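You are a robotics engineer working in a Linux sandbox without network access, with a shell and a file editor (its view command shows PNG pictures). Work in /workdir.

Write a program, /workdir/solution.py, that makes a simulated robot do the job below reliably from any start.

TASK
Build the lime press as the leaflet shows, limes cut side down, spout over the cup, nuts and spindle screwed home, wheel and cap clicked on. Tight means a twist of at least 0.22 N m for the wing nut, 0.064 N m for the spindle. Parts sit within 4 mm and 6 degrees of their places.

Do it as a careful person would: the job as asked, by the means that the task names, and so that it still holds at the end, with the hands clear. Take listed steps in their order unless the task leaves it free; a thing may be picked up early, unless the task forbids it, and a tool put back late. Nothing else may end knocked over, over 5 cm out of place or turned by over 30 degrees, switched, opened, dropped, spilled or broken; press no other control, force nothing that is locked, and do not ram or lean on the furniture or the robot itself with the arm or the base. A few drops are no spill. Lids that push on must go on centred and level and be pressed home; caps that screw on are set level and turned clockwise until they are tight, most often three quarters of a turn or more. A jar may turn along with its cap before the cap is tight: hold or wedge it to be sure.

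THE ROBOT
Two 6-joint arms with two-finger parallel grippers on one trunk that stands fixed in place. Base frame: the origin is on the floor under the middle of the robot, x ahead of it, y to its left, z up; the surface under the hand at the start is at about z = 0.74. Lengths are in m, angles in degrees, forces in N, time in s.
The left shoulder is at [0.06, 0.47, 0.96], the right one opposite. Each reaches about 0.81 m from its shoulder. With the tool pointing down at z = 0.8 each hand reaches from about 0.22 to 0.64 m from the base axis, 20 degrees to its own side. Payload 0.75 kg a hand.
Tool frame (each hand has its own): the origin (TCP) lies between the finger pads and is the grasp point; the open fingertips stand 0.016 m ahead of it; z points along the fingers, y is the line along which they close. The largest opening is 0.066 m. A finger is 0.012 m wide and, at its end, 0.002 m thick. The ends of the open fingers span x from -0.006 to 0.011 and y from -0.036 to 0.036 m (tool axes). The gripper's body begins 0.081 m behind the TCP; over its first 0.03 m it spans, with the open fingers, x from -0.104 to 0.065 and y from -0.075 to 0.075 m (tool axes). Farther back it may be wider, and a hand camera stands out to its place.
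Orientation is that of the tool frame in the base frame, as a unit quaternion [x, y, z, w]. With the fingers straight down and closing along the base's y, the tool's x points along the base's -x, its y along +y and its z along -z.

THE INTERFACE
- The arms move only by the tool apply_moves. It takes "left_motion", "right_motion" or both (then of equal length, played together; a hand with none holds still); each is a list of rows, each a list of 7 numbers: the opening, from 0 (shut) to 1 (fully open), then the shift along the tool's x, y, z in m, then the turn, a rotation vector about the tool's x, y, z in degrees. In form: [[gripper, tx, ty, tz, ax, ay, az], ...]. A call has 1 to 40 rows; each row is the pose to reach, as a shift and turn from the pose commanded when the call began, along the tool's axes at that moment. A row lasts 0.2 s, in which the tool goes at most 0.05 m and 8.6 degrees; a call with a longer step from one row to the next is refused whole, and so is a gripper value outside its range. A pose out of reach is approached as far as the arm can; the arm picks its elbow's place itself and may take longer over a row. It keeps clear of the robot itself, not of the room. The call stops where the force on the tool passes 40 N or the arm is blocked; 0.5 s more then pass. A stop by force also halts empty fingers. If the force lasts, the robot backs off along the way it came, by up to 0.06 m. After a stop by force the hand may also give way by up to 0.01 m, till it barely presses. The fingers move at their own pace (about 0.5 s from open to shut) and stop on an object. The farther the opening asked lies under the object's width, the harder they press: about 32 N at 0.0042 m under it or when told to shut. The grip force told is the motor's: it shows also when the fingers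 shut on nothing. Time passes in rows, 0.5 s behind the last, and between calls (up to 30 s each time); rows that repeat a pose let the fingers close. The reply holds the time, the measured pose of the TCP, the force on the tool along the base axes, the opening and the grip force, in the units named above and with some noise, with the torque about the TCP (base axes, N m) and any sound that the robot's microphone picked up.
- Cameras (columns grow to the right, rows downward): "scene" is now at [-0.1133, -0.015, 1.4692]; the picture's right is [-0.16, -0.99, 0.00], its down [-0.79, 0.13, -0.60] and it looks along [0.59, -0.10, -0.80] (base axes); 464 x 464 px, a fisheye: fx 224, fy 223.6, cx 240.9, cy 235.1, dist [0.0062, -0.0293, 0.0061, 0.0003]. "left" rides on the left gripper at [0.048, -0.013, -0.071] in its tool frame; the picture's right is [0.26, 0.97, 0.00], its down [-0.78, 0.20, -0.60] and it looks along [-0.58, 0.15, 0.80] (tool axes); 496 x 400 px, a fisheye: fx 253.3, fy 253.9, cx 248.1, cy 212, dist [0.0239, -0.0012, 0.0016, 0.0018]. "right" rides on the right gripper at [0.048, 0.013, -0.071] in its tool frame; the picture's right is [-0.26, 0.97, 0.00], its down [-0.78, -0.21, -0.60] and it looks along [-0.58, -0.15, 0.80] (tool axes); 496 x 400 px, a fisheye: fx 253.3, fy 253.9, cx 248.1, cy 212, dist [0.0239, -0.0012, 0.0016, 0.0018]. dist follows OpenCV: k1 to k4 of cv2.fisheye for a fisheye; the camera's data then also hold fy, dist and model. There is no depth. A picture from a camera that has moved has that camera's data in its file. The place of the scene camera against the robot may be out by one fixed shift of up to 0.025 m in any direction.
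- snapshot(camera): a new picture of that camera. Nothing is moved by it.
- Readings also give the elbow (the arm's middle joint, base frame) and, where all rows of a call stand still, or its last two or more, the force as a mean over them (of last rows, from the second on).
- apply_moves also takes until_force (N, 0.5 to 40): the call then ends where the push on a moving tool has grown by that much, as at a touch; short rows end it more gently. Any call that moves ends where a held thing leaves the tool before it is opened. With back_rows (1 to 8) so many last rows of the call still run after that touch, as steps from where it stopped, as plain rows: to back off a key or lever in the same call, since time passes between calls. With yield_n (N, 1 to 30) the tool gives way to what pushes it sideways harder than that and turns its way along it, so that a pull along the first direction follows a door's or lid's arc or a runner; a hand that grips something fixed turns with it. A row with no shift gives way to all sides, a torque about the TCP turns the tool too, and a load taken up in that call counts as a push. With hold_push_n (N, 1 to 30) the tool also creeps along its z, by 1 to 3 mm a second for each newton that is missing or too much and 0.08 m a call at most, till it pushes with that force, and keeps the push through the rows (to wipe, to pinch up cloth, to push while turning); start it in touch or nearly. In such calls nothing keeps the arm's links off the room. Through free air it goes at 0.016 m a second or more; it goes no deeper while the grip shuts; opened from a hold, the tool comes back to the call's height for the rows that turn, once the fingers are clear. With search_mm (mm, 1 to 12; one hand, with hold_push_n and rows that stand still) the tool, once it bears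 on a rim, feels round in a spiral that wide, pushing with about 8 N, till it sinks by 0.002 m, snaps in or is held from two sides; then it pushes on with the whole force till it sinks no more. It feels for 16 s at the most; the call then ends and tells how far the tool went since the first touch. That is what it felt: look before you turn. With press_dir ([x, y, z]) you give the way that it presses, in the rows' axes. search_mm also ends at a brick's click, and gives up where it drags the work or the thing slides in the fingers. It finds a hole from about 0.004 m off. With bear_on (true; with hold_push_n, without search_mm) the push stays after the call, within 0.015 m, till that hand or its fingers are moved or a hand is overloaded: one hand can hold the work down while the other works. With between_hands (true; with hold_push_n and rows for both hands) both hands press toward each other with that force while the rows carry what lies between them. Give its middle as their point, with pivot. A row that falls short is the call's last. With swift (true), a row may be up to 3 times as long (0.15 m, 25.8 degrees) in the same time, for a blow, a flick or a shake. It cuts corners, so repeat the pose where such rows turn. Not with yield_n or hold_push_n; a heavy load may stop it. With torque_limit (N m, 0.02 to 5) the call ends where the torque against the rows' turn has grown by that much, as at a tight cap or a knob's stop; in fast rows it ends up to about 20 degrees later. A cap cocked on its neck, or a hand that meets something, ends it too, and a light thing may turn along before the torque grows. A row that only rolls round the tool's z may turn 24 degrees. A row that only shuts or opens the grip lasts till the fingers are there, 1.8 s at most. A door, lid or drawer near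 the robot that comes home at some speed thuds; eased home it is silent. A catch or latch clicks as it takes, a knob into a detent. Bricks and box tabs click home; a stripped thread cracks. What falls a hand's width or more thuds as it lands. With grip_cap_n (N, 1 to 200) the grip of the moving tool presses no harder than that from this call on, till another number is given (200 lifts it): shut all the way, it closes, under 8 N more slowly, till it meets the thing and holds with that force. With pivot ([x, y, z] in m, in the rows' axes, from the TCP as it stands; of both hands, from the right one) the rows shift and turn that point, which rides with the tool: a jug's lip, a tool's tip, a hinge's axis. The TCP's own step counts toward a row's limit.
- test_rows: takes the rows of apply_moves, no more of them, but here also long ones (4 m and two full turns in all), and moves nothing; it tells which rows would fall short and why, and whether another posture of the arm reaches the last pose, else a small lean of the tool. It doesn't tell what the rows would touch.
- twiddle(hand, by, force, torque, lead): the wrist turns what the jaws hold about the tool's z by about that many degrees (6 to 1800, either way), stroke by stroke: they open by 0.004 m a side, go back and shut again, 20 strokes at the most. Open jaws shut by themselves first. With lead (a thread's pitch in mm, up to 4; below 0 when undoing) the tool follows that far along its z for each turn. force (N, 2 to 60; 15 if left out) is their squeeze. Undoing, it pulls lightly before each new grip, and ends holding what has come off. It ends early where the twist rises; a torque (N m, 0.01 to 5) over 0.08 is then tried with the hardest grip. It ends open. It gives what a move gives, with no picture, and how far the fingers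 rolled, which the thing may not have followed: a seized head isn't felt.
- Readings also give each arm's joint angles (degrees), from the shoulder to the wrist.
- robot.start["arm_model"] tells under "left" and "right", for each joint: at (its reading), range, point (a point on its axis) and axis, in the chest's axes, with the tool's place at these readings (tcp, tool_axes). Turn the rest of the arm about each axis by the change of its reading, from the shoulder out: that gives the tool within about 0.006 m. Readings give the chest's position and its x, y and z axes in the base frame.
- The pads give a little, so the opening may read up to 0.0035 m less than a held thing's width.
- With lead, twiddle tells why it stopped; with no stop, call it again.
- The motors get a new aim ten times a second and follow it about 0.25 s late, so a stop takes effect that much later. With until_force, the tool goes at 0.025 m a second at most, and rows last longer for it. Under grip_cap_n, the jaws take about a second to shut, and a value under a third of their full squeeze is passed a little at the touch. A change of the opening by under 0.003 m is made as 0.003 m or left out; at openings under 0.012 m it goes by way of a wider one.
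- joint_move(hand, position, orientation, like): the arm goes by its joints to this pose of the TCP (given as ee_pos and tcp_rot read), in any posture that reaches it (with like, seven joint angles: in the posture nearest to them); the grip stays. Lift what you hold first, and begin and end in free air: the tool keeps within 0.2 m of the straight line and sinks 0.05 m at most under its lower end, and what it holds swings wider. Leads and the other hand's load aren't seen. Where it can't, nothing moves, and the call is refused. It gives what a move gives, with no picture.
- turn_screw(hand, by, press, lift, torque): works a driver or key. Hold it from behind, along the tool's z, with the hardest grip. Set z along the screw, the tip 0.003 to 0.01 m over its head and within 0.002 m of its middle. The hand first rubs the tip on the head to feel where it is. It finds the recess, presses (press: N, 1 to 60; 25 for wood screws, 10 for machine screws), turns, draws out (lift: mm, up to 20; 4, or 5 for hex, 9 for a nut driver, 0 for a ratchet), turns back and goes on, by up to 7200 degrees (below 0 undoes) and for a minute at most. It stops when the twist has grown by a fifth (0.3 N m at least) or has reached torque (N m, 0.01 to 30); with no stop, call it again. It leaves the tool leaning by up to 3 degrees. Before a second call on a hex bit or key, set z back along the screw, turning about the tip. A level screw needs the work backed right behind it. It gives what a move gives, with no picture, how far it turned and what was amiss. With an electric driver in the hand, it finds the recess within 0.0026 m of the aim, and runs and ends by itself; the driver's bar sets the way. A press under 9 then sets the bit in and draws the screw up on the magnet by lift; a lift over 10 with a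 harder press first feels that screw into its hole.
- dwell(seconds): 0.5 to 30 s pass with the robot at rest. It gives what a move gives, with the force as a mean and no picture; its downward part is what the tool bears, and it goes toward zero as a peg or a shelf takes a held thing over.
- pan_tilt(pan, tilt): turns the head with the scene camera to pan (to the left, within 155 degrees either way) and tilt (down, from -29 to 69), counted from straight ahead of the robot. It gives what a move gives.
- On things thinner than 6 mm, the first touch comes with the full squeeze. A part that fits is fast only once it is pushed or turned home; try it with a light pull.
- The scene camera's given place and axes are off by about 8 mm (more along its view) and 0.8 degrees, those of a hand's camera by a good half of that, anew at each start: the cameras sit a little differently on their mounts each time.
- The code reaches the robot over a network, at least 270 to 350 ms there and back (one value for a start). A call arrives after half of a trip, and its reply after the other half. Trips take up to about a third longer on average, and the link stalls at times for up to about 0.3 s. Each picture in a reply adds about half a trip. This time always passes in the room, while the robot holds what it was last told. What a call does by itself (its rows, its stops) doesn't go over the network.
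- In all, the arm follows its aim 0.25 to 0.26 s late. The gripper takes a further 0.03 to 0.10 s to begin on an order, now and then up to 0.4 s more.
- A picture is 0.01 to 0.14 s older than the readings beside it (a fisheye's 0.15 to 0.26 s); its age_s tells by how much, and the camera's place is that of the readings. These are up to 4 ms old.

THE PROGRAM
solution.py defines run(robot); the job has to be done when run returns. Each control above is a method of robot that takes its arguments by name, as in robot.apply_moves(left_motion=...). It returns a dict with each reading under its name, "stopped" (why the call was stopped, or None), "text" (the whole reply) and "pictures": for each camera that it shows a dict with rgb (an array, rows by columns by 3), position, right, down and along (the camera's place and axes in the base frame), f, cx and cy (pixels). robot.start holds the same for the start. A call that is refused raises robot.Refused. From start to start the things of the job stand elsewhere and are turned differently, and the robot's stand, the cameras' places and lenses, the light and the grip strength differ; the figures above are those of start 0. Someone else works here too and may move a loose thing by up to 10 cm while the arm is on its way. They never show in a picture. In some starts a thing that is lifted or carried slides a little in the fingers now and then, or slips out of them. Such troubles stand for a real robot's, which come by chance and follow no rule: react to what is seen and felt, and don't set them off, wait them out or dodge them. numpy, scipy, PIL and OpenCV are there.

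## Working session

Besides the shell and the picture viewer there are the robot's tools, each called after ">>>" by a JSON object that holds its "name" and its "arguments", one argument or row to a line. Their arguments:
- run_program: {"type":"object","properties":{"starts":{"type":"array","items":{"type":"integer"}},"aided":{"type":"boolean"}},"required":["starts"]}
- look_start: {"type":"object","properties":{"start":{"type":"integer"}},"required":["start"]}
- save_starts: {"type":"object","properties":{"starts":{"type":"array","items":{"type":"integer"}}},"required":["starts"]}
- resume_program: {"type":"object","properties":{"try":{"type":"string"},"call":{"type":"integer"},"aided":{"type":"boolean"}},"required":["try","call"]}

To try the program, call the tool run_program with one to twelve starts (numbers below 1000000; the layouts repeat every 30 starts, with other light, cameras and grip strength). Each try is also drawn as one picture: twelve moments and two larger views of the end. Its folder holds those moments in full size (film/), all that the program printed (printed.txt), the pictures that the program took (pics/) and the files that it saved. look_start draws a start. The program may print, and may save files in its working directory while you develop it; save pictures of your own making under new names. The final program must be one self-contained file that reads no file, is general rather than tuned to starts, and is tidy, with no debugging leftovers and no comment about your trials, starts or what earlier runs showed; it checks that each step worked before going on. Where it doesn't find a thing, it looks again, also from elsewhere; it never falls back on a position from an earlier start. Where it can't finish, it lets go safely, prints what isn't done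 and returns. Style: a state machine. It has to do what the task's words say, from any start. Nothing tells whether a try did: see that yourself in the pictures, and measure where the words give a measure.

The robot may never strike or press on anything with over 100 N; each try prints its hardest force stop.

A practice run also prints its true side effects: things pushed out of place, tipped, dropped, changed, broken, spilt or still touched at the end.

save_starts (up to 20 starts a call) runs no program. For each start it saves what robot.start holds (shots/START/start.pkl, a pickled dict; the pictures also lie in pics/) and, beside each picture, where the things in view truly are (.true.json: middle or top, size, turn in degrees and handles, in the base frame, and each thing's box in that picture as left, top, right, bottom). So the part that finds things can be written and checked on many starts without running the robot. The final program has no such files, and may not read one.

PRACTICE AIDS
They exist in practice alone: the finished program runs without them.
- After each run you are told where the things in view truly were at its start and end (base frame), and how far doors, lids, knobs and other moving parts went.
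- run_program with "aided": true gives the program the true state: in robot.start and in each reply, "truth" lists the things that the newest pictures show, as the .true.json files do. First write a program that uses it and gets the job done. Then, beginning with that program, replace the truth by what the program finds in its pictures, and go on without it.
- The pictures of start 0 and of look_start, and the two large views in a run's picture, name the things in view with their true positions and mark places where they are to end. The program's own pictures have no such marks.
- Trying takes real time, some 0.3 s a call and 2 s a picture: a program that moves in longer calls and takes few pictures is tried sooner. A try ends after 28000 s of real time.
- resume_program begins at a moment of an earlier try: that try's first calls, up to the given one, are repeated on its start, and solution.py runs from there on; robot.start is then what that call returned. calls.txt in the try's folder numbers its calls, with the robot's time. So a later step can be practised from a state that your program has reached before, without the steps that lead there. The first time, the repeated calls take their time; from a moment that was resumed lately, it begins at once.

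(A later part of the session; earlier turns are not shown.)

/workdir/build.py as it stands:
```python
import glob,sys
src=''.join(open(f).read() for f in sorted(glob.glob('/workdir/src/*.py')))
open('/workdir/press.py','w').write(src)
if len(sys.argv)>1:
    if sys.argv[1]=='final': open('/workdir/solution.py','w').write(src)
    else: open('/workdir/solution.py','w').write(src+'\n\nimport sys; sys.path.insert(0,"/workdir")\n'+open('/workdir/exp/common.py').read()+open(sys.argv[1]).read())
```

```bash
cd /workdir && cat src/55_grasps.py src/16_parts.py
```

```text
# ---------------------------------------------------------------- grasps and seats

PAD_MIDDLE, FINGER_END = 3.2, 16
SLIGHT = (0, -10, 10, -20, 20, -30, 30, -40, 40, 50)
SIDEWAYS = tuple(sign * lean for lean in (50, 70, 90, 110, 130, 140) for sign in (-1, 1))
ALL_ROUND = (0, -15, 15, -30, 30, -40, 40, -60, 60, *SIDEWAYS)


@dataclass(eq=False)
class Grasp:
    """The tool's pose in a part's frame, the width between the pads, the cost of using the grasp at all and the
    cost of seating the part with it."""
    tool: np.ndarray
    width: float
    cost: float
    seating: float


def pinches(at, width, depth, leans, seating=30, yaws=(0,), cost=0.0, roll=0, pad=PAD_MIDDLE):
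    """Grasps about a point of a part (mm), the fingertips a depth beyond it; the part can be seated with those
    that lean no more than the given angle."""
    return [Grasp(pose(axes=turn(Z, yaw * DEG))
                  @ pose(np.array(at) * MM, turn(Y, roll * DEG) @ turn(Z, np.sign(roll) * np.pi / 2)
                         @ pointing_down(0, lean * DEG))
                  @ pose(np.array([-pad, 0, depth - FINGER_END]) * MM),
                  width * MM, cost, (lean / 25) ** 2 if abs(lean) <= seating else np.inf)
            for lean in leans for yaw in yaws]


def wall_pinches(radius, height, width, depth, yaws):
    return [grasp for side in (1, -1) for grasp in pinches(
        (0, side * radius, height), width, depth, SLIGHT, yaws=[yaw - side * 90 for yaw in yaws])]


def end_pinches(height, depth, leans, over_axis=0.0):
    """Grasps of a lying part by its two end faces."""
    flip = pose((PAD_MIDDLE * MM, 0, 0), turn(Z, np.pi)) @ pose((-PAD_MIDDLE * MM, 0, 0))
    grasps = pinches((over_axis, 0, height / 2), height, depth, leans, -1, cost=1 + over_axis / 2, roll=90)
    return grasps + [Grasp(grasp.tool @ flip, grasp.width, grasp.cost, np.inf) for grasp in grasps]


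def skew_pinches(at, width, depth, skew):
    """Grasps of a lying part that are turned to either side of square."""
    return [Grasp(pose(np.array(at) * [1, side, 1] * MM, turn(X, side * skew * DEG)) @ grasp.tool, width * MM, 3, np.inf)
            for side in (1, -1) for grasp in pinches((0, 0, 0), width, depth, (40, 55, 125, 140, -40, -55, -125, -140))]


GRASPS = {
    "cup": pinches((0, 0, 32), 50.5, 6, ALL_ROUND),
    "strainer": pinches((0, 0, 18), 55, 5.5, SLIGHT),
    "pan": wall_pinches(74.5, 22, 2.7, 8, range(40, 321, 20)),
    "ring": wall_pinches(57.5, 41, 3.5, 10, [0]),
    "sieve": pinches((0, 0, 16), 11, 8, SLIGHT),
    "lime": pinches((0, 0, 7), 44, 3, (0, -12, 12, -25, 25, -38, 38, 50)),
    "plate": pinches((0, 0, 27), 23, 9, SLIGHT),
    "sleeve": (pinches((0, 0, 39), 17.8, 8, SLIGHT, 10) + pinches((0, 0, 36), 17.8, 4, ALL_ROUND[5:], -1)
               + pinches((0, 0, 14), 17.8, 4, SIDEWAYS, -1) + end_pinches(50, 6, (0, -20, 20, -40, 40, -50, 50))),
    "crossbar": pinches((0, 0, 9), 30, 6, SLIGHT, 10, [90]),
    "washer": pinches((0, 0, 1.5), 21.2, 1.5, SLIGHT[:7], 10),
    "nut": (pinches((0, 0, 6.5), 16.9, 4.5, SLIGHT[:7], 0, [90], pad=1) + pinches((0, 0, 16), 39, 4, ALL_ROUND, -1)
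            + skew_pinches((0, 0.85, 12.5), 38, 5.5, 20) + end_pinches(11.3, 5, (0, -20, 20))
            + end_pinches(11.3, 3, (-35, 35, -50, 50), 5.5)),
    "spindle": (pinches((0, 0, 55), 28, 4, [0], pad=1) + pinches((0, 0, 53.5), 28, 10, ALL_ROUND[3:], 50)
                + pinches((0, 0, 76), 9.2, 5, SIDEWAYS, -1, cost=1.5)
                + pinches((0, 0, 30), 13.8, 5, SIDEWAYS, -1, cost=1) + pinches((0, 0, 12), 13.8, 4, SIDEWAYS, -1, cost=2)),
    "wheel": pinches((0, 0, 8), 55.8, 5, SLIGHT, 10),
    "cap": pinches((0, 0, 9), 17.6, 5, ALL_ROUND, 10),
}


def is_free(grasp, kind):
    """Whether nothing of a part but the place that is gripped comes against the fingers."""
    x, y, z = carry(inverse(grasp.tool), kind.points).T / MM
    back = FINGER_END - z
    beside = (back > 0) & (x > -1.3 - 0.38 * back) & (x < 9 + 0.27 * back) & (np.abs(y) < grasp.width / MM / 2 + 25)
    return (np.abs(y) - 0.1 * back)[beside].max() < grasp.width / MM / 2 + 1.2


GRASPS = {name: [grasp for grasp in grasps if is_free(grasp, KINDS[name])] for name, grasps in GRASPS.items()}
GRASPS["spout"] = pinches((92, 0, 19), 27.4, 5, SLIGHT, yaws=(0, 180))


def symmetries(name):
    """The turns of a part's frame that leave the part as it is."""
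    count = {"base": 1, "pan": 1, "spout": 1, "crossbar": 2, "nut": 2}.get(name, 24)
    return pose(axes=turn(Z, np.arange(count) * 2 * np.pi / count))


@dataclass(eq=False)
class Seat:
    """Where a part belongs (mm, in the base's frame), how far above that it begins to go in, its play there, how
    far above its place it is let go, and the part that it goes into, if that isn't the base."""
    name: str
    place: tuple
    entry: float
    play: float
    release: float = 0
    guide: str = None

    def on(self, base):
        return base.frame @ pose(np.array(self.place) * MM)

    def offset(self, thing, base):
        """Where a thing is, in mm from its place."""
        return (inverse(self.on(base)) @ thing.frame)[:3, 3] / MM


@dataclass
class Thread:
    """The pitch of a threaded part, the twist that it is tightened to, the turn of a stroke, the most strokes that it
    can take, and how wide the fingers open to go back."""
    pitch: float
    tight: float
    sweep: float
    strokes: int
    opening: float


THREADS = {"nut": Thread(1.25 * MM, 0.22, 180 * DEG, 22, 50 * MM),
           "spindle": Thread(4 * MM, 0.11, 280 * DEG, 12, 42 * MM)}
PUSH_FITS = {"wheel": 30, "cap": 19}
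POSTS = (-POST_SPAN, POST_SPAN)
SEATS = [Seat("cup", (CUP_AHEAD, 0, 15), 4, 1.5), Seat("strainer", (CUP_AHEAD, 0, 44), 11, 2, guide="cup"),
         Seat("pan", (0, 0, 66), 6, 1.2), Seat("ring", (0, 0, 76), 7, 1.6, guide="pan"),
         Seat("sieve", (0, 0, 76), 50, 1.8, guide="ring"),
         *[Seat("lime", turn(Z, yaw * DEG) @ (30, 0, 80), 8, 2, 2, "ring") for yaw in (0, 120, 240)],
         Seat("plate", (0, 0, 105.6), 20.4, 1.8, guide="ring"),
         *[Seat("sleeve", (0, y, 112), 83, 0.8) for y in POSTS], Seat("crossbar", (0, 0, 162), 33, 0.9),
         *[Seat("washer", (0, y, 178), 17, 0.8, 2) for y in POSTS],
         *[Seat("nut", (0, y, 181), 14, 0.8, 10) for y in POSTS],
         Seat("spindle", (0, 0, 148.3), 33.7, 1.2, 28, "crossbar"),
         Seat("wheel", (0, 0, 209.8), 26.5, 0.8, guide="spindle"), Seat("cap", (0, 0, 231), 6, 0.8, guide="spindle")]


# ---------------------------------------------------------------- the parts, in mm, each as it stands when built in

POST_SPAN, CUP_AHEAD = 93.8, 111.5
WING = [(8.0, 1.5), (17.9, 8.2), (19.6, 16.9), (15.7, 23.0), (11.1, 21.0), (8.0, 12.0)]
FLAT = np.array([[0, 0, 1.0], [1, 0, 0], [0, 1, 0]])

BASE_OUTLINE = [(-65.6, -112.4), (35, -112.4), (149.6, -39.4), (149.6, 39.4), (35, 112.4), (-65.6, 112.4)]
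DOME = [(22.4 * abs(np.cos(a)) ** 0.92, 25.6 * np.sin(a) ** 0.92) for a in np.linspace(0, np.pi / 2, 12)]
SPOUT = [block((75, 103), ys, zs) for ys, zs in (((-13.7, 13.7), (7, 10)), ((-13.7, -11.6), (10, 23)),
                                                 ((11.6, 13.7), (10, 23)))]
STUDS = [lathe([(2.4, 10), (2.4, 15.5), (0, 15.5)], turn(Z, yaw * DEG) @ (63.3, 0, 0)) for yaw in range(30, 360, 60)]


class Kind(Shape):
    """A kind of thing: its colour, the height of its plainest outline, the sweep of turns in which it looks
    different when upright, and the other ways it may lie, each as a tilt and a spin about its axis."""

    def __init__(self, colour, level, sweep, *lofts, rests=(), spacing=2.5):
        super().__init__(*lofts, spacing=spacing * MM)
        self.colour, self.level, self.sweep, self.small = colour, level * MM, sweep * DEG, self.radius < 0.05
        self.rests = [turn(Y, tilt * DEG) @ turn(Z, spin * DEG) for tilt, spin in ((0, 0), *rests)]

    def resting(self, axes, place, support=TABLE):
        """The frame with these axes that lies on a level support, its middle over a place."""
        middle = axes @ self.middle
        return pose((*(place[:2] - middle[:2]), support - (self.corners @ axes[2]).min()), axes)


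KINDS = {
    "base": Kind("green", 16, 360, slab(rounded(BASE_OUTLINE, 25), 5, 12.3),
                 lathe([(0, 15), (46.8, 15), (46.8, 72), (41, 72), (41, 66), (0, 66)]),
                 tube(24.5, 29, 15, 19, (CUP_AHEAD, 0, 0)), block((0, 5), (0, 5), (0, 5)),
                 *[lathe([(0, 15), (8.65, 15), (8.65, 112), (3.75, 112), (3.75, 195), (0, 195)], (0, y, 0))
                   for y in (-POST_SPAN, POST_SPAN)], spacing=3),
    "leaflet": Kind("paper", 8, 70, slab([(0, 0), (195, 0), (135, 265), (1, 4)], -210, 210, turn(X, np.pi / 2)),
                    spacing=5),
    "rack": Kind("wood", 8, 360, block((-55, 55), (-140, 140), (0, 8)), tube(7.5, 15.5, 8, 40, (24, 110, 0)),
                 *[lathe([(0, 8), (3.2, 8), (3.2, 22), (0, 22)], (25, y, 0)) for y in (0, 50)],
                 *[block((-46, -6), (y - 4, y + 4), (8, 16)) for y in (-18, -60)], spacing=3),
    "board": Kind("white", 8, 180, block((-38, 38), (-95, 95), (0, 8)), spacing=3),
    "pan": Kind("steel", 28, 0, lathe([(0, 0), (40, 0), (40, 7), (75.8, 7), (75.8, 9.8), (0, 9.8)]),
                open_tube(73.1, 75.8, 9.8, 28, 9.1), *SPOUT, *STUDS, spacing=3),
    "ring": Kind("steel", 50, 0, tube(55.8, 59.2, 0, 50), spacing=3),
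    "plate": Kind("green", 4, 0, lathe([(0, 0), (53.6, 0), (53.6, 5.5), (15.7, 5.8), (11.8, 12), (11.3, 39), (0, 39)])),
    "sieve": Kind("brass", 4, 0, lathe([(0, 0), (53.8, 0), (53.8, 3.5), (5.5, 3.5), (5.5, 24), (0, 24)])),
    "crossbar": Kind("green", 16, 180, block((-15, 15), (-110, 110), (0, 16)), tube(7.6, 14.1, 16, 19.7),
                     *[tube(4.69, 4.7, 16, 16.01, (0, y, 0)) for y in (-POST_SPAN, POST_SPAN)]),
    "lime": Kind("lime", 8, 0, lathe([(0, 0), *DOME]), spacing=2),
    "wheel": Kind("black", 16, 0, tube(20.9, 27.9, 1, 14.5), tube(5.4, 11, 0, 16), spacing=2),
    "strainer": Kind("black", 28, 0, lathe([(15, 0), (16, 0), (21, 11), (27.5, 11), (27.5, 23), (26, 23),
                                            (26, 12.3), (20.2, 12.3), (15, 0)]), spacing=2),
    "cup": Kind("steel", 40, 0, lathe([(0, 0), (22.8, 0), (25.8, 40), (24.8, 40), (21.8, 1.5), (0, 1.5)]), spacing=2),
    "cap": Kind("red", 16, 0, lathe([(5.2, 0), (8.8, 0), (8.8, 13.3), (5, 17.8), (0, 17.8)]), spacing=1),
    "sleeve": Kind("brass", 50, 0, tube(4.4, 8.9, 0, 50), rests=[(90, 0)], spacing=1.5),
    "washer": Kind("steel", 16, 0, tube(4.4, 10.6, 0, 3), spacing=1),
    "spindle": Kind("steel", 16, 0, lathe([(0, 0), (3.6, 0), (6.9, 3.7), (6.9, 46), (14, 46), (14, 61), (4.6, 61),
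                                           (4.6, 88), (0, 88)]), rests=[(85, 0)], spacing=1.5),
    "nut": Kind("steel", 16, 180, tube(4.3, 8.45, 0, 11.3), slab(WING, -1.7, 1.7, FLAT),
                slab(WING, -1.7, 1.7, turn(Z, np.pi) @ FLAT), rests=[(90, 0)], spacing=1),
}
COUNTS = {"lime": 3, "sleeve": 2, "washer": 2, "nut": 2}
FIXTURES = ("leaflet", "rack", "board")


@dataclass(eq=False)
class Thing:
    name: str
    frame: np.ndarray
    score: float = 0.0
    seat: object = None

    @property
    def kind(self):
        return KINDS[self.name]

    @property
    def middle(self):
        return carry(self.frame, self.kind.middle)

    @property
    def points(self):
        return carry(self.frame, self.kind.points)
```

```bash
cd /workdir && cat exp/common.py exp/full.py cfg.sh tr.py; python3 tr.py 031 735 750
```

```text
# ---- practice harness
import dev,time,pickle,os,json,traceback
np.set_printoptions(precision=1,suppress=True,linewidth=200)
T0=time.time();TR=open('trace.txt','w');JOB=None;FITS=open('fits.pkl','wb')
def say(*a):
    r=JOB.robot;print(f'{r.n} {max(x.reply["clock"] for x in JOB.arms):.0f}s/{time.time()-T0:.0f}',*a,file=TR,flush=True)
def sounds(arm):
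    return [l for l in arm.reply['text'].split('\n') if l and not l.startswith(('left','right','clock','chest','head','stops so'))]
_look=Arm.look
def look(arm):
    v=_look(arm);v.n=JOB.robot.n;return v
Arm.look=look
_refit=refit
def refit(thing,views,others,*spread,**kw):
    f0=thing.frame;t0=time.process_time();s=_refit(thing,views,others,*spread,**kw);T=views[-1].tool
    d=carry(thing.frame,thing.kind.middle)-carry(f0,thing.kind.middle);r=rotation_vector(thing.frame[:3,:3]@f0[:3,:3].T)
    held=thing is JOB.held
    say('   fit','HELD' if held else '',thing.name,[v.n for v in views],f'{s:.2f}',T[:3,:3].T@d*1e3,T[:3,:3].T@r/DEG,f'{time.process_time()-t0:.1f}s')
    pickle.dump(dict(name=thing.name,held=held,views=[(v.n,v.frame,v.tool,v.opening,v.arm.side,v.arm.mount) for v in views],start=f0,frame=thing.frame,score=s,spread=spread,others=[(o.name,o.frame) for o in others if o is not thing]),FITS);FITS.flush()
    return s
_follow=Arm.follow
def follow(arm,path,rest=1,free=True,**kw):
    st=_follow(arm,path,rest,free,**kw);g=arm.tool_at(np.asarray(path)[-1]);e=inverse(g)@arm.tool
    say('  ',arm.side[0],len(path),'' if free else 'TOUCH',g[:3,3]*1e3,'err',e[:3,3]*1e3,rotation_vector(e[:3,:3])/DEG,'F',arm.force,f'op{arm.opening*1e3:.1f}',st or '',sounds(arm) or '')
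    return st
Arm.follow=follow
_open=Arm.set_opening
def set_opening(arm,w,*a,**kw):
    t=arm.tool;_open(arm,w,*a,**kw);say('  ',arm.side[0],f'open {w*1e3:.1f} -> {arm.opening*1e3:.1f} sq{arm.squeeze:.0f} moved',(inverse(t)@arm.tool)[:3,3]*1e3,sounds(arm) or '')
Arm.set_opening=set_opening
_roll=Arm.roll
def roll(arm,angle,step,advance=0.,**kw):
    q=arm.motor[5];st=_roll(arm,angle,step,advance,**kw);m=np.array(arm.reply[arm.side+'_moment'])
    say(f'   roll {angle/DEG:.0f}@{step/DEG:.0f} q6 {q/DEG:.0f}->{arm.motor[5]/DEG:.0f} z{(arm.tool[2,3]-TABLE)*1e3:.1f} Mz{m[2]:.2f} Fz{arm.force[2]:.1f} op{arm.opening*1e3:.1f}',(st or '')[:70],sounds(arm)[1 if st else 0:] or '');return st
Arm.roll=roll
def dump(job,state):
    class Pk(pickle.Pickler):
        def persistent_id(s,o):
            if o is job.robot: return 'robot'
            if isinstance(o,Seat): return ('seat',SEATS.index(o))
            if isinstance(o,Grasp): return next(('grasp',k,g.index(o)) for k,g in GRASPS.items() if o in g)
            if isinstance(o,(Arm,Thing,Transfer,Grasp,View,Lost,Failed)): return None
        def reducer_override(s,o):
            if isinstance(o,type) and o.__name__ in ('Arm','Thing','Transfer','Grasp','View'): return (dev.klass,(o.__name__,))
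            return NotImplemented
    d={k:v for k,v in job.__dict__.items() if k not in('views','trouble') and not callable(v)}
    Pk(open(f'ck_{job.robot.n}.pkl','wb')).dump((state.__name__ if state else None,d))
def restore(job,f):
    dev.CLASSES.update(Arm=Arm,Thing=Thing,Transfer=Transfer,Grasp=Grasp,View=View)
    class Un(pickle.Unpickler):
        def persistent_load(s,p): return job.robot if p=='robot' else SEATS[p[1]] if p[0]=='seat' else GRASPS[p[1]][p[2]]
    name,d=Un(open(f,'rb')).load();job.__dict__.update(d)
    for a in job.arms:
        a.snapped=False
        if 'clock' in job.robot.start: a.take_reading(job.robot.start)
    return getattr(job,name) if name else None
def begin(robot):
    global JOB
    cfg=json.load(open('/workdir/tmp/cfg.json'));robot=dev.Log(robot)
    if cfg.get('resume'):
        d=dev.rundir(cfg['resume'][0]);n=cfg['resume'][1]
        s0=pickle.load(open('/workdir/shots/0/start.pkl','rb'))
        now=robot.start;robot.start=s0;JOB=Job(robot);robot.start=now;robot.n=n
        state=restore(JOB,f'{d}/ck_{n}.pkl');JOB.troubles=0;JOB.__dict__.update(cfg.get('set',{}))
        return JOB,getattr(JOB,cfg['state']) if 'state' in cfg else state,cfg
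    JOB=Job(robot);return JOB,JOB.survey,cfg
def drive(job,state,stop=lambda job,state:False):
    while state and not stop(job,state):
        t=job.transfer;t0=time.process_time()
        say('STATE',state.__name__,*((t.arm.side,t.thing.name,'seat' if t.seat else 'stage',t.grasp and f'w{t.grasp.width*1e3:.0f} lean{angle_between(t.grasp.tool[:3,2],-Z)/DEG:.0f}') if t and state.__name__ not in('choose','drag','locate','search') else ()))
        try: name=state.__name__;state=job.step(state)
        except Exception: print(traceback.format_exc());say(traceback.format_exc());return None
        if name in('locate',): say([(t.name,round(t.score,2)) for t in job.things if t.score<.33],'missing',job.missing())
        if name=='check' and state.__name__=='choose':
            off=inverse(t.seat.on(job.base)@t.end_turn)@t.thing.frame;say('CHECK',t.thing.name,off[:3,3]*1e3,rotation_vector(off[:3,:3])/DEG,bool(t.thing.seat))
        dump(job,state)
    return state
_print=print
def print(*a,**k):
    _print(*a,**k)
    if 'file' not in k and JOB: say('PRINT',*a)
    if 'file' not in k and isinstance(__import__('sys').exception(),(ValueError,IndexError)): _print(traceback.format_exc());say(traceback.format_exc())
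def run(robot):
    job,state,cfg=begin(robot)
    def stop(job,state):
        return state.__name__==cfg.get('at','insert') and job.transfer.thing.name==cfg.get('until') or job.troubles>cfg.get('troubles',99)
    drive(job,state,stop)
    print('clock',job.arms[0].reply['clock'],'calls',job.robot.n,'cpu',round(time.process_time()),'real',round(time.time()-T0))
echo "$1" > /workdir/tmp/cfg.json; cd /workdir && python3 build.py ${2:-exp/full.py}
"""python3 tr.py RUN [lo hi] : trace summary or a range of calls"""
import sys,dev
L=open(dev.rundir(sys.argv[1])+'/trace.txt').read().split('\n')
if len(sys.argv)>2:
    lo,hi=int(sys.argv[2]),int(sys.argv[3]) if len(sys.argv)>3 else 1e9;n=0
    for l in L:
        if l[:1].isdigit(): n=int(l.split()[0])
        l=l.split("['stops so")[0]
        if lo<=n<=hi and l: print(' '.join(l.split())[:200])
else:
    out=''
    for l in L:
        l=l.split("['stops so")[0];w=l.split()
        if not w: continue
        if not l[:1].isdigit(): out+='\n'+l
        elif w[2]=='STATE':
            if w[3]=='pick': out+=f'\n{w[0]} '+' '.join(w[4:])
            elif w[3]!='choose': out+=f' |{w[0]} {w[3]}'
        elif w[2]=='NOTE': out+='\n   '+w[0]+' '+' '.join(w[3:]);continue
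        elif w[2] in('CHECK','PRINT') or 'missing' in l: out+=' '+' '.join(w[2:])
        elif 'TOUCH' in l: out+='.'
        if "['" in l and 'missing' not in l: out+=' '+l[l.index("['"):][:70]
    print(out)
735 1836s/1434 roll -180@23 q6 90->-90 z204.3 Mz0.04 Fz-2.2 op49.8
736 1841s/1442 roll 180@14 q6 -90->89 z203.9 Mz0.02 Fz-0.5 op14.6
737 1844s/1444 roll -180@23 q6 89->-89 z204.3 Mz0.02 Fz-0.9 op49.8
738 1848s/1452 roll 180@14 q6 -89->89 z203.9 Mz0.07 Fz0.9 op14.6
739 1851s/1455 roll -180@23 q6 89->-89 z204.2 Mz0.06 Fz-2.1 op49.8
740 1851s/1456 fit base [740] 0.44 [0.4 0.4 0.3] [-0. -0.1 0.1] 0.1s
740 1851s/1456 fit nut [740] 0.27 [-0.2 0.4 0.4] [-0.1 0. -0.6] 0.0s
741 1853s/1458 l 1 [504.7 274.8 942.5] err [-0. 1.3 -2. ] [-0.2 0. -0.1] F [ 3.2 -1.4 -1.6] op49.8
742 1857s/1465 roll 181@14 q6 -91->89 z204.0 Mz0.06 Fz0.0 op14.6
743 1860s/1469 roll -180@23 q6 89->-90 z203.8 Mz0.00 Fz-1.4 op49.8
744 1864s/1477 roll 180@14 q6 -90->89 z203.4 Mz0.12 Fz-0.3 op14.6
745 1867s/1480 roll -180@23 q6 89->-90 z203.9 Mz-0.03 Fz0.5 op49.8
746 1870s/1484 roll 180@14 q6 -90->-68 z203.7 Mz-0.08 Fz0.9 op14.6 stopped in row 5 (left hand): the torque grew by the amount asked; the
747 1874s/1493 roll 28@2 q6 -68->-45 z203.6 Mz0.22 Fz1.2 op3.0 stopped in row 16 (left hand): the torque grew by the amount asked; th
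748 1876s/1495 l open 50.0 -> 50.0 sq0 moved [-0.4 -0.4 -0. ]
749 1878s/1496 l 5 [496.4 271.8 983.7] err [ 0.1 -0.2 5.2] [-0.1 0.2 0.7] F [-0.1 0.3 -5.3] op50.0
749 1878s/1496 STATE check left nut seat w17 lean0
750 1880s/1497 l open 66.0 -> 65.9 sq0 moved [ 0. 0.1 -2.2]
```

```bash
cd /workdir && python3 tr.py 031 828 836; ls runs | tail -15; for r in runs/02[4-9]* runs/03*; do echo $r; grep -h -B1 "roll 28@2" $r/trace.txt 2>/dev/null | cut -c1-110; done
```

```text
828 2081s/1716 roll 180@14 q6 -90->88 z195.8 Mz0.26 Fz1.8 op18.4
829 2084s/1720 roll -180@23 q6 88->-90 z194.6 Mz0.00 Fz2.3 op50.3
830 2084s/1721 fit base [830] 0.50 [-0.2 -0.2 -0. ] [ 0.1 -0.1 0.1] 0.1s
830 2084s/1721 fit nut [830] 0.26 [ 0.2 0.6 -2.5] [ 0.7 -0.1 6.6] 0.0s
831 2086s/1722 l 1 [425.5 105.5 939.8] err [0.2 1.2 4.2] [-0.5 0. -0.3] F [ 1. -0.6 -3.8] op50.3
832 2088s/1727 roll 176@14 q6 -86->-86 z196.4 Mz0.07 Fz0.3 op18.4 stopped in row 3 (left hand): the torque grew by the amount asked; the
833 2093s/1739 roll 28@2 q6 -86->-74 z196.4 Mz0.19 Fz1.5 op18.6 stopped in row 11 (left hand): the torque grew by the amount asked; th
834 2094s/1740 l open 50.0 -> 49.8 sq0 moved [-0. 0. 0.1]
835 2097s/1741 l 4 [425.1 105.7 976.3] err [0.3 0.2 3.8] [-0.1 0.1 0.8] F [ 0.7 -1.9 -4.7] op49.8
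835 2097s/1741 STATE check left nut seat w17 lean0
836 2098s/1742 l open 66.0 -> 65.7 sq0 moved [-0. 0.1 -5.7]
018_start0
019_start0
020_start0
021_start0
022_start0
023_start0
024_start0
025_start0
026_start0
027_start0
028_start0
029_start0
030_start33
031_start47
mock
runs/024_start0
runs/025_start0
runs/026_start0
runs/027_start0
1025 2088s/139    roll 185@14 q6 -95->-70 z198.6 Mz-0.07 Fz-1.5 op15.0 stopped in row 5 (left hand): the torqu
1026 2090s/142    roll 28@2 q6 -70->-67 z198.6 Mz0.08 Fz-2.3 op15.0 stopped in row 6 (left hand): the torque g
--
1097 2246s/279    roll 280@14 q6 -140->-76 z223.5 Mz-0.08 Fz-0.8 op26.2 stopped in row 9 (left hand): the torq
1098 2251s/290    roll 28@2 q6 -76->-49 z223.3 Mz0.04 Fz6.5 op26.2  
--
1107 2291s/354    roll 280@14 q6 -140->-51 z216.1 Mz-0.08 Fz0.0 op26.9 stopped in row 10 (left hand): the torq
1108 2294s/358    roll 28@2 q6 -51->-43 z216.0 Mz-0.09 Fz0.7 op26.9 stopped in row 7 (left hand): the torque g
runs/028_start0
runs/029_start0
runs/030_start33
runs/031_start47
746 1870s/1484    roll 180@14 q6 -90->-68 z203.7 Mz-0.08 Fz0.9 op14.6 stopped in row 5 (left hand): the torque
747 1874s/1493    roll 28@2 q6 -68->-45 z203.6 Mz0.22 Fz1.2 op3.0 stopped in row 16 (left hand): the torque gr
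--
832 2088s/1727    roll 176@14 q6 -86->-86 z196.4 Mz0.07 Fz0.3 op18.4 stopped in row 3 (left hand): the torque 
833 2093s/1739    roll 28@2 q6 -86->-74 z196.4 Mz0.19 Fz1.5 op18.6 stopped in row 11 (left hand): the torque g
--
931 2348s/1939    roll 285@14 q6 -145->-111 z239.2 Mz-0.02 Fz-1.6 op0.0 stopped in row 5 (left hand): the held
932 2352s/1946    roll 28@2 q6 -111->-83 z239.3 Mz0.07 Fz2.6 op0.0  
--
966 2447s/2055    roll 286@14 q6 -146->39 z211.0 Mz-0.14 Fz0.0 op26.8 stopped in row 17 (left hand): the torqu
967 2448s/2059    roll 28@2 q6 39->41 z210.9 Mz0.00 Fz0.8 op26.8 stopped in row 5 (left hand): the torque grew
```

```bash
cd /workdir && cat src/40_fit.py src/50_find.py
```

```text
# ---------------------------------------------------------------- fitting shapes to pictures

def hidden_by(things, eye, points):
    hidden = np.zeros(len(points), bool)
    for thing in things:
        back = inverse(thing.frame)
        hidden |= thing.kind.hides(carry(back, eye), carry(back, points))
    return hidden


def seen_edges(shape, frame, view, blockers=(), most=260):
    """Where a placed shape's edges show: their points, pixels and normals in the picture."""
    eye = carry(inverse(frame), view.eye)
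    local, steps = shape.outline(eye)
    points = carry(frame, local)
    pixels = view.pixels(points)
    along = view.pixels(carry(frame, local + 0.1 * steps)) - pixels
    run = np.cumsum(10 * length(along) * view.shows(pixels))
    kept = np.diff(np.floor(run / max(1.5, run.max(initial=0) / most / 1.3)), prepend=0) > 0
    kept[kept] = ~shape.hides(eye, local[kept])
    kept[kept] = ~hidden_by([*blockers, *view.load], view.eye, points[kept])
    return points[kept], pixels[kept], unit(along[kept])[:, ::-1] * [-1, 1]


class Probe:
    """The edges that views should show of a placed shape, and how they shift with a small move of it."""

    def __init__(self, shape, frame, views, blockers, most=260):
        self.frame, self.pivot, self.scans, slopes = frame, carry(frame, shape.middle), [], [np.zeros((0, 6))]
        for view in views:
            points, pixels, normals = seen_edges(shape, frame, view, blockers, most)
            if len(points):
                shift = ((view.pixels(points + 1e-4 * np.eye(3)[:, None]) - pixels) * normals).sum(-1).T / 1e-4
                slopes.append(np.hstack([shift, np.cross(points - self.pivot, shift)]))
                self.scans.append((view, pixels, normals))
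        self.slope = np.concatenate(slopes)

    def strength(self, offsets):
        return np.concatenate([view.edge_strength(pixels, normals, offsets) for view, pixels, normals in self.scans])

    def moved(self, step):
        return pose(self.pivot) @ twist(step) @ pose(-self.pivot) @ self.frame

    def best_move(self, spread, tries=1200):
        """Of many random moves within a spread (6 x n), the one that puts the most edges on edges, and its merit."""
        draws = np.random.default_rng(0).uniform(-1, 1, (spread.shape[1], tries))
        draws[:, 0] = 0
        shifts = (self.slope @ spread).astype(np.float32) @ draws.astype(np.float32)
        reach = float(np.clip(np.percentile(np.abs(shifts[:, :50]).max(1), 90), 2, 60))
        strength = self.strength(np.linspace(-reach, reach, 2 * int(reach) + 21)).astype(np.float32)
        count = strength.shape[1]
        strength = cv2.GaussianBlur(strength, (0, 1), count / 30) - cv2.GaussianBlur(strength, (0, 1), count / 8)
        index = np.clip((shifts / reach + 1) * (count - 1) / 2 + 0.5, 0, count - 1).astype(np.int32)
        merit = np.take_along_axis(strength, index, 1).sum(0) / (len(index) + 15)
        return spread @ draws[:, merit.argmax()], merit.max()

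    def refined(self, spread, gone):
        """The move onto the nearest edges and their agreement with it; gone is the move made so far."""
        offsets = np.arange(-3, 3.01, 0.2)
        strength = self.strength(offsets)
        peaks = np.where((strength >= np.roll(strength, 1, 1)) & (strength > np.roll(strength, -1, 1)), strength, 0)
        peaks[:, [0, -1]] = 0
        slope, x = self.slope @ spread, np.zeros(spread.shape[1])
        made = np.linalg.lstsq(spread, gone, rcond=None)[0]
        for window in (1.5, 1.2, 1.0, 0.8, 0.7, 0.7):
            votes = peaks * np.exp(-0.5 * ((offsets - (slope @ x)[:, None]) / window) ** 2)
            weighted = slope.T * votes.max(1) ** 2
            doubt = 2 + 0.08 * (votes.max(1) ** 2).sum()
            x = np.linalg.solve(weighted @ slope + doubt * np.eye(len(x)),
                                weighted @ offsets[votes.argmax(1)] - doubt * made)
        return spread @ x, votes.max(1)


def freedom(shift, lift, tilt, spin):
    """How far a thing may be from where it is thought: sideways and up in mm, tilted and spun in degrees."""
    return np.diag([shift * MM, shift * MM, lift * MM, tilt * DEG, tilt * DEG, spin * DEG])


def fit_pose(shape, frame, views, spread, blockers=(), search=(1, 0.4, 0.15)):
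    """Moves a placed shape, within a spread, onto the views' edges; gives its frame and a score from 0 to 1."""
    gone, agreement = np.zeros(6), [0]
    for share in (*search, None, None):
        probe = Probe(shape, frame, views, blockers, 260 if share is None else 120)
        if len(probe.slope) < 12:
            return frame, 0.0
        if share is None:
            step, agreement = probe.refined(spread, gone)
        else:
            step, _ = probe.best_move(spread * share)
        frame, gone = probe.moved(step), gone + step
    return frame, float(np.sum(agreement) / (len(agreement) + 15))


# ---------------------------------------------------------------- finding things

CELL = 1.5 * MM
WORK_AREA = np.array([[0.13, -0.68], [0.85, 0.76]])
SURE, DOUBTFUL = 0.28, 0.2
SEARCH_ORDER = [("base",), ("leaflet", "rack", "board"),
                ("pan", "ring", "plate", "sieve", "crossbar", "lime", "wheel", "strainer", "cup", "cap", "sleeve"),
                ("washer", "spindle", "nut")]


def free_sight(view, tall):
    """From 0 to 1, how far each pixel is from the fingers and from the given tall things."""
    mask = view.clear_mask.copy()
    for thing in tall:
        cover = np.zeros_like(mask)
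        columns, rows = np.clip(view.pixels(thing.points), 0, np.array(mask.shape[::-1]) - 1).astype(int).T
        cover[rows, columns] = 1
        cover = cv2.dilate(cover, np.ones((9, 9), np.uint8))
        mask[cv2.erode(cover, np.ones((5, 5), np.uint8)) > 0] = 0
    return np.minimum(cv2.distanceTransform(mask, cv2.DIST_L2, 3) / 10, 1) ** 2 + 1e-5 * view.clear_mask


class Chart:
    """The table as seen from above, put together from views, sharp at one height."""

    def __init__(self, views, level, area, tall):
        self.low, self.level = area[0], level
        xs, ys = (np.arange(low, high, CELL) for low, high in area.T)
        grid = np.stack(np.broadcast_arrays(xs[:, None], ys, TABLE + level), -1)
        coarse = cv2.resize(grid, None, fx=0.25, fy=0.25)
        total, most = np.full((*grid.shape[:2], 4), 1e-20, np.float32), 0
        for view in views:
            sight = view.eye - coarse
            weight = unit(sight)[..., 2] ** 10 / (length(sight) / 0.3) ** 6
            fine = cv2.resize(np.dstack([view.pixels(coarse), weight]).astype(np.float32), grid.shape[1::-1])
            most = most + fine[..., 2] * view.sample(view.clear_mask * 255, fine[..., :2])
            weight = fine[..., 2] * view.sample(free_sight(view, tall).astype(np.float32), fine[..., :2])
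            total += view.sample(cv2.cvtColor(view.rgb, cv2.COLOR_RGB2RGBA), fine[..., :2]) * weight[..., None]
        self.image = total[..., :3] / total[..., 3:] * 255
        self.tints = tints(self.image, 61)
        xx, xy, yy = cv2.split(edge_tensor(self.image))
        strength = np.hypot(xx - yy, 2 * xy) ** 0.5 + 1e-9
        self.edges = np.dstack([yy - xx, 2 * xy]) / (strength * (strength + 0.03))[..., None]
        blind = cv2.dilate((total[..., 3] < 1e-3 * most).astype(np.uint8), np.ones((3, 3), np.uint8)) > 0
        self.edges[blind] = 0
        clutter = cv2.GaussianBlur(length(self.edges), (0, 0), 3) - length(cv2.GaussianBlur(self.edges, (0, 0), 3))
        self.tints["steel"] = 0.3 * self.tints["steel"] * ~blind + above(clutter, 0.22, 0.3)

    def stencil(self, kind, axes, cell):
        """What edges and colour to expect of a thing with these axes, around its middle."""
        frame = kind.resting(axes, np.zeros(2), 0)
        eye = carry(inverse(frame), 20 * Z)
        points, steps = kind.outline(eye)
        heights = np.abs(carry(frame, points)[:, 2] - self.level)
        kept = heights < heights.min() + 12 * MM
        kept[kept] = ~kind.hides(eye, points[kept])
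        points, steps = carry(frame, points[kept]), steps[kept] @ axes.T
        body = carry(frame, kind.points)
        half = int(np.abs(body[:, :2]).max() / cell) + 5
        stencil = np.zeros((2 * half + 1, 2 * half + 1, 3), np.float32)
        doubled, share = 2 * bearing(steps), length(steps[:, :2]) / length(steps[:, :2]).sum()
        np.add.at(stencil, tuple(np.round(points[:, :2] / cell).astype(int).T + half),
                  np.column_stack([-np.cos(doubled), -np.sin(doubled), 0 * share]) * share[:, None])
        inside = np.zeros(stencil.shape[:2], np.uint8)
        inside[tuple(np.round(body[:, :2] / cell).astype(int).T + half)] = 1
        inside = cv2.morphologyEx(inside, cv2.MORPH_CLOSE, np.ones((3, 3), np.uint8))
        border = cv2.dilate(inside, np.ones((7, 7), np.uint8)) - inside
        stencil[..., 2] = 0.5 * (inside / inside.sum() - 0.8 * border / border.sum())
        return stencil

    def guesses(self, kind, rest):
        """Frames where the chart looks like a thing lying in one way, with their scores, the best first."""
        shrink = 3 if kind.radius > 0.12 else 2 if kind.radius > 0.04 else 1
        cell = CELL * shrink
        layers = cv2.GaussianBlur(np.dstack([self.edges, self.tints[kind.colour]]), (0, 0), 0.8 * shrink)
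        layers = layers[::shrink, ::shrink].copy()
        sweep = kind.sweep if rest[2, 2] > 0.99 else 2 * np.pi
        yaws = np.linspace(-sweep / 2, sweep / 2, int(sweep * kind.radius / cell / 3) + 1, endpoint=False)
        best, best_yaw = np.full(layers.shape[:2], -1, np.float32), np.zeros(layers.shape[:2])
        for yaw in yaws:
            stencil = self.stencil(kind, turn(Z, yaw) @ rest, cell)
            padded = cv2.copyMakeBorder(layers, *[len(stencil) // 2] * 4, cv2.BORDER_CONSTANT)
            score = cv2.matchTemplate(padded, stencil, cv2.TM_CCORR)
            best_yaw[score > best] = yaw
            best = np.maximum(best, score)
        peaks = np.argwhere((best == cv2.dilate(best, np.ones((11, 11), np.uint8))) & (best > 0.08))
        return [(best[i, j], kind.resting(turn(Z, best_yaw[i, j]) @ rest, self.low + np.array([i, j]) * cell))
                for i, j in peaks]


def best_views(views, thing, others, count=4):
    """The views that show a thing best: near, and with little of it hidden."""
    points = thing.points[::len(thing.kind.points) // 40 + 1]
    worth = np.array([view.shows(view.pixels(points)).mean() / length(view.eye - thing.middle) ** 2 for view in views])
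    for index in np.argsort(-worth)[:2 * count]:
        worth[index] *= 1 - hidden_by(others, views[index].eye, points).mean()
        worth[index] *= 1e3
    return [views[index] for index in np.argsort(-worth)[:count] if worth[index] > 0.1 * worth.max()]


def colour_agreement(thing, views, others):
    """The share of a thing's visible surface that has its colour."""
    stride = len(thing.kind.points) // 150 + 1
    points, normals = thing.points[::stride], thing.kind.normals[::stride] @ thing.frame[:3, :3].T
    found = [0.0]
    for view in views:
        seen = points[((unit(view.eye - points) * normals).sum(1) > 0.3) & view.shows(view.pixels(points))]
        seen = seen[~hidden_by([thing, *others], view.eye, seen)]
        if len(seen):
            found += list(view.sample(view.tints[thing.kind.colour], view.pixels(seen)[None])[0])
    return float(np.mean(found))


def overlaps(thing, other):
    """Whether a thing's middle lies where another thing is."""
    if other.name in ("rack", "board") and thing.kind.small:
        return False
    if thing.name == "leaflet":
        return thing.middle[0] < other.middle[0] and other.name == "base"
    gap = length((other.points - thing.middle)[:, :2]).min()
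    return gap < 6 * MM or length(thing.middle[:2] - other.middle[:2]) < min(0.7 * other.kind.radius, 0.05)


def aim_spout(pan, views):
    """Turns a fitted pan about its axis to where the pictures show its spout."""
    spout, frames = Shape(*SPOUT), [pan.frame @ pose(axes=turn(Z, yaw * DEG)) for yaw in range(0, 360, 3)]
    probes = [Probe(spout, frame, views, (), 80) for frame in frames]
    scores = [probe.strength(np.arange(-1.5, 2)).max(1).sum() / (len(probe.slope) + 30) if probe.scans else 0
              for probe in probes]
    pan.frame = frames[np.argmax(scores)]


def judge(thing, views, others, spread=None):
    """Fits a thing to the views that show it best and tells how well its edges and colour agree."""
    near = [other for other in others if other is not thing
            and (other.name == "base" or length(other.middle - thing.middle) < 0.2)]
    good = best_views(views, thing, near)
    if spread is None:
        spread = freedom(6, 8, 14, 14) if thing.kind.small else freedom(8, 2, 1, 4)
    thing.frame, score = fit_pose(thing.kind, thing.frame, good, spread, near)
    return score * min(1.0, (0.3 if thing.kind.small else 0.7) + 4 * colour_agreement(thing, good, near))


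def explore(thing, views, others):
    """Tries a small thing in every way that it may lie at its place, keeps the best and gives its score."""
    near = [other for other in others if other is not thing and length(other.middle - thing.middle) < 0.15]
    good, kind, options = best_views(views, thing, near, 3), thing.kind, []
    for rest in kind.rests:
        sweep = kind.sweep if rest[2, 2] > 0.99 else 2 * np.pi
        for yaw in np.arange(0, sweep + DEG, 20 * DEG):
            frame = kind.resting(turn(Z, yaw) @ rest, thing.middle, support_under(thing, others))
            probe = Probe(kind, frame, good, near, 70)
            if len(probe.slope) > 12:
                step, merit = probe.best_move(freedom(0.45 * kind.radius / MM, 5, 10, 11), 3000)
                options.append((merit, Thing(thing.name, probe.moved(step))))
    rivals = [thing] + [option for _, option in sorted(options, key=lambda pair: -pair[0])[:4]]
    scores = [judge(rival, views, [other for other in others if other is not thing]) for rival in rivals]
    thing.frame = rivals[np.argmax(scores)].frame
    return max(scores)


def sightings(name, count, views, known, chart_at):
    """Fitted things of a kind beside the known ones, with their scores."""
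    kind, found = KINDS[name], []
    for rest in kind.rests:
        levels = [kind.level] if rest[2, 2] > 0.99 else [8 * MM, 18 * MM]
        guesses, tried = [guess for level in levels for guess in chart_at(level).guesses(kind, rest)], []
        for _, frame in sorted(guesses, key=lambda guess: -guess[0]):
            thing = Thing(name, frame)
            if any(length(thing.middle - spot) < 9 * MM for spot in tried) or any(overlaps(thing, o) for o in known):
                continue
            tried.append(thing.middle)
            thing.frame = shifted(frame, Z * (support_under(thing, known) - TABLE))
            thing.score = judge(thing, views, known)
            found.append(thing)
            if len(tried) >= count + (2 if kind.radius > 0.1 else 5):
                break
    found.sort(key=lambda thing: -thing.score)
    if len(kind.rests) > 1:
        for thing in found[:count + 5]:
            sure = [other for other in found if other.score > SURE]
            if len(assign([name] * count, sure, known)) < count and not any(overlaps(thing, other) for other in sure):
                thing.score = explore(thing, views, known)
    return found


def assign(names, seen, known):
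    """Shares the spots where something is seen out among the names, so that the scores add up highest."""
    spots = []
    for thing in sorted(seen, key=lambda thing: -thing.score):
        rivals = [spot[thing.name] for spot in spots if thing.name in spot]
        if thing.score > DOUBTFUL and not any(overlaps(thing, other) for other in known + rivals):
            spot = next((spot for spot in spots if length(thing.middle[:2] - spot["middle"]) < 0.6 * min(thing.kind.radius, spot["radius"])), None)
            if spot is None:
                spots.append(spot := {"middle": thing.middle[:2], "radius": thing.kind.radius})
            spot.setdefault(thing.name, thing)
    table = np.array([[spot[name].score if name in spot else 0 for spot in spots] for name in names])
    rows, columns = linear_sum_assignment(table.reshape(len(names), len(spots)), maximize=True)
    return [spots[column][names[row]] for row, column in zip(rows, columns) if table[row, column] > 0]


def find(names, views, known, area):
    """The things, one for each of the names if it is seen, that the views show beside the known ones."""
    found, charts = [], {}
    for group in SEARCH_ORDER:
        there = known + found
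        masked = [thing for thing in there if thing.name not in ("rack", "board")]

        def chart_at(level):
            if (level, len(masked)) not in charts:
                charts[level, len(masked)] = Chart(views, level, area, masked)
            return charts[level, len(masked)]

        seen = [thing for name in group if name in names
                for thing in sightings(name, names.count(name), views, there, chart_at)]
        for thing in assign([name for name in names if name in group], seen, there):
            if thing.name == "pan":
                aim_spout(thing, best_views(views, thing, there))
                judge(thing, views, there)
            found.append(thing)
    return found


def support_under(thing, known):
    """The height of the table, or of the fixture, under a thing's middle."""
    heights = [TABLE]
    for other in known:
        if other.name in ("rack", "board") and thing.kind.small:
            points = other.points
            heights += list(np.minimum(points[length((points - thing.middle)[:, :2]) < 4 * MM, 2], TABLE + 16 * MM))
    return max(heights)


def table_edge(views):
    """The x of the table's front edge, where the bright wood begins."""
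    chart = Chart(views, 0, np.array([[0.1, -0.3], [0.4, 0.4]]), [])
    tone = np.log(chart.image[..., 1] + 20)
    bright = np.median(tone[-30:], 0)
    rise = np.median((tone[8:] - tone[:-8]) * (tone[8:] > bright - 0.3), 1)
    return 0.1 + CELL * (np.convolve(rise, np.ones(5), "same").argmax() + 4)
```

```bash
cd /workdir && ls runs/031_start47 | grep -v ck_ | head; python3 tr.py 031 700 735 | grep -v "roll -180" | cut -c1-120;  python3 tr.py 031 790 828 | grep -v "roll -180"| cut -c1-120
```

```text
calls.txt
film
film.png
fits.pkl
log.pkl
pics
printed.txt
solution.py
trace.txt
700 1744s/1316 l 6 [273.2 4.5 761.6] err [ 0.4 -0.7 1.2] [0.2 0.1 0.2] F [-2.2 5.3 3.3] op30.6
701 1746s/1317 l 2 TOUCH [273.2 4.5 757.6] err [ 0.4 -0.7 1.1] [0.2 0.2 0.3] F [-3.4 6.4 2.5] op30.6
702 1747s/1318 l open 0.0 -> 14.8 sq33 moved [-0.4 1.6 -0. ]
703 1749s/1320 l 4 [273.8 3.7 781.6] err [-0.3 -0.4 4.3] [0.4 0.1 0. ] F [-0.1 0.1 -4.9] op14.8
703 1749s/1320 STATE insert left nut seat w17 lean0
705 1759s/1331 l 41 [478.1 286.8 981.1] err [ 0.2 -0.8 0.6] [0.3 0.1 0.3] F [10.8 -4.3 1.9] op14.8
706 1759s/1332 fit HELD nut [706] 0.33 [0.3 0.1 0.2] [-0.2 -0.9 -0. ] 0.0s
706 1759s/1332 fit base [706] 0.45 [-0.3 -0.3 0.1] [0.1 0.1 0.3] 0.0s
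707 1763s/1335 l 7 [506.2 274.3 962.1] err [ 1.3 -1.2 -1.3] [0.4 0.1 0.1] F [ 1. -0.9 3.6] op14.8
708 1763s/1337 fit HELD nut [708] 0.32 [0.3 0.1 0.2] [-0.3 -0.6 -0.3] 0.0s
708 1763s/1337 fit base [706, 708] 0.50 [ 0. 0. -0.] [-0. -0. 0.] 0.1s
709 1766s/1338 l 3 [506.1 274.2 958.5] err [ 0.4 -0.9 0.3] [ 0. 0.2 -0.2] F [ 2.8 -1.5 4.2] op14.8
710 1767s/1340 l 2 [506.1 274.2 955.5] err [-0.1 -0.4 -0.1] [-0.1 0.1 -0.2] F [11. -3.5 0.6] op14.8
711 1769s/1342 l 4 TOUCH [506.1 274.2 948. ] err [-0.1 0.2 -0.7] [ 0.1 -0.2 -0.1] F [ 2.5 -0.1 2.8] op14.8
712 1771s/1345 l 2 TOUCH [506. 274.4 946.3] err [ 0.3 0.3 -0.5] [-0. -0.2 -0. ] F [ 9.1 -4.4 -0.8] op14.8
713 1772s/1349 l 3 TOUCH [506. 274.4 943.8] err [ 0.2 -0.1 -2.8] [ 0.1 -0.2 -0.1] F [-4. 1.2 9.5] op14.8
713 1772s/1349 STATE screw left nut seat w17 lean0
714 1776s/1356 roll 180@14 q6 -90->89 z205.6 Mz0.05 Fz8.6 op14.6
716 1779s/1359 fit base [716] 0.43 [-0. 0.1 0. ] [-0.1 -0. 0.1] 0.1s
716 1779s/1359 fit nut [716] 0.30 [0.1 0.4 0.4] [-1.7 -1.2 -1.7] 0.0s
717 1781s/1360 l 2 [505.7 274.6 946.1] err [ 0.2 0.4 -0.1] [-0.2 -0.2 -0.1] F [-7.8 2.1 -1. ] op49.8
718 1786s/1368 roll 183@14 q6 -93->89 z206.0 Mz0.10 Fz1.3 op14.6
720 1793s/1378 roll 180@14 q6 -89->89 z205.9 Mz0.05 Fz3.3 op14.6
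722 1800s/1387 roll 180@14 q6 -89->90 z205.0 Mz0.06 Fz0.2 op14.6
724 1803s/1390 fit base [724] 0.42 [0. 0.1 0.1] [-0. 0. -0.] 0.1s
724 1803s/1390 fit nut [724] 0.31 [0.1 0.8 0. ] [ 0.5 0.4 -3.4] 0.0s
725 1805s/1391 l 1 [505.6 274.3 944.8] err [ 0.6 -1.8 1.1] [ 0.1 -0. 0.2] F [11. -5.2 -0.9] op49.8
726 1810s/1399 roll 183@14 q6 -93->89 z203.0 Mz0.01 Fz-0.3 op14.6
728 1817s/1409 roll 180@14 q6 -90->89 z203.3 Mz0.03 Fz-1.0 op14.6
730 1824s/1419 roll 180@14 q6 -90->89 z203.5 Mz0.03 Fz-0.2 op14.6
732 1827s/1423 fit base [732] 0.42 [-0.2 0.6 -0.2] [ 0.2 -0. -0.1] 0.1s
732 1827s/1423 fit nut [732] 0.38 [ 0.3 -0.7 1.5] [-0.4 0.1 6.2] 0.0s
733 1829s/1424 l 2 [506. 274.2 943.1] err [ 0.2 1.3 -0.9] [-0. 0. -0.2] F [ 4.6 -1.7 -2.8] op49.8
734 1833s/1431 roll 175@14 q6 -85->90 z204.0 Mz0.06 Fz-3.5 op14.8
790 1972s/1565 l 2 [425.8 105.8 957.9] err [0.3 0.5 1.4] [ 0. 0.3 -0. ] F [ 11.7 -10.8 1.7] op15.8
791 1974s/1566 l 1 [425.8 105.8 954.9] err [ 0.1 0.4 -0.4] [-0. 0.3 -0. ] F [10.9 -9.6 1.1] op15.8
792 1976s/1569 l 4 TOUCH [425.8 105.8 947.4] err [-0.5 0.1 1.5] [-0.2 -0.1 0. ] F [ 9. -8.3 2.7] op15.8
793 1978s/1573 l 4 TOUCH [425.7 105.3 943.4] err [-0.1 0.2 -2.5] [-0.1 0. 0. ] F [ 3.7 -4.5 2.9] op15.8
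794 1979s/1576 l 3 TOUCH [425.7 105.3 940.9] err [-0. 0.2 -4.8] [-0.3 -0.2 0. ] F [-6. 5.6 8.6] op15.8
795 1981s/1578 l 3 TOUCH [425.7 105.3 938.4] err [-0. 0.3 -7.3] [-0.3 -0.2 0. ] F [-5.8 6.4 10.3] op15.8
795 1981s/1578 STATE screw left nut seat w17 lean0
796 1983s/1581 roll 23@14 q6 67->90 z205.6 Mz0.05 Fz14.9 op15.8
798 1986s/1584 fit base [798] 0.49 [ 0.3 -0.6 0.2] [-0.1 -0. 0.1] 0.1s
798 1986s/1584 fit nut [798] 0.48 [0.4 0.4 0. ] [-1.1 -0.2 -0.1] 0.0s
799 1988s/1585 l 5 [426.2 106. 946.7] err [-0.5 -0.5 2.7] [ 0.1 0.3 -0.1] F [-3.2 3.7 -1.6] op49.8
800 1993s/1592 roll 180@14 q6 -90->89 z203.8 Mz0.06 Fz3.8 op15.8
802 2000s/1601 roll 180@14 q6 -90->89 z203.1 Mz0.06 Fz0.5 op15.8
804 2007s/1609 roll 180@14 q6 -90->89 z202.0 Mz0.03 Fz0.0 op15.8
806 2010s/1613 fit base [806] 0.51 [-0.1 -0.1 0. ] [-0.1 -0. 0.1] 0.1s
806 2010s/1613 fit nut [806] 0.50 [ 0.4 0.6 -0.3] [ 0.3 -0.3 -3.5] 0.0s
807 2012s/1614 l 2 [426.3 106. 944.9] err [ 1.1 -0.1 -1. ] [-0.4 -0. 0.5] F [ 0.4 -0.2 -5.9] op49.8
808 2017s/1621 roll 184@14 q6 -94->89 z206.2 Mz0.09 Fz-1.0 op15.8
810 2024s/1631 roll 180@14 q6 -90->89 z207.6 Mz0.08 Fz-1.8 op15.8
812 2031s/1641 roll 180@14 q6 -90->89 z209.0 Mz0.02 Fz-1.3 op15.6
814 2034s/1644 fit base [814] 0.52 [ 0.4 -0.2 0. ] [-0. -0. -0.] 0.1s
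814 2034s/1644 fit nut [814] 0.50 [0.6 0.3 3.9] [-0. 0.2 -2.6] 0.0s
815 2036s/1645 l 1 [426. 105.1 944.1] err [ 0.1 -0.2 -5.5] [ 0.5 -0. 0.4] F [ 8. -7.3 1.9] op49.6
816 2040s/1652 roll 184@14 q6 -94->89 z209.2 Mz0.03 Fz0.0 op15.8
818 2048s/1662 roll 180@14 q6 -90->89 z209.2 Mz0.02 Fz0.4 op15.8
820 2055s/1673 roll 180@14 q6 -90->89 z208.5 Mz0.04 Fz-0.1 op15.8
822 2058s/1677 fit base [822] 0.51 [0.5 0.4 0. ] [-0. -0. 0.1] 0.1s
822 2058s/1677 fit nut [822] 0.45 [0.3 0.1 0.8] [-1.2 0.2 -1.7] 0.0s
823 2060s/1678 l 3 [425.4 105.3 942.2] err [0.6 0.6 1.5] [-0.3 0. -0. ] F [ 0.3 -0.7 3.4] op49.8
824 2065s/1688 roll 183@14 q6 -93->89 z198.9 Mz0.06 Fz4.3 op15.8
826 2073s/1702 roll 180@14 q6 -90->89 z197.9 Mz0.03 Fz1.1 op14.6
828 2081s/1716 roll 180@14 q6 -90->88 z195.8 Mz0.26 Fz1.8 op18.4
```

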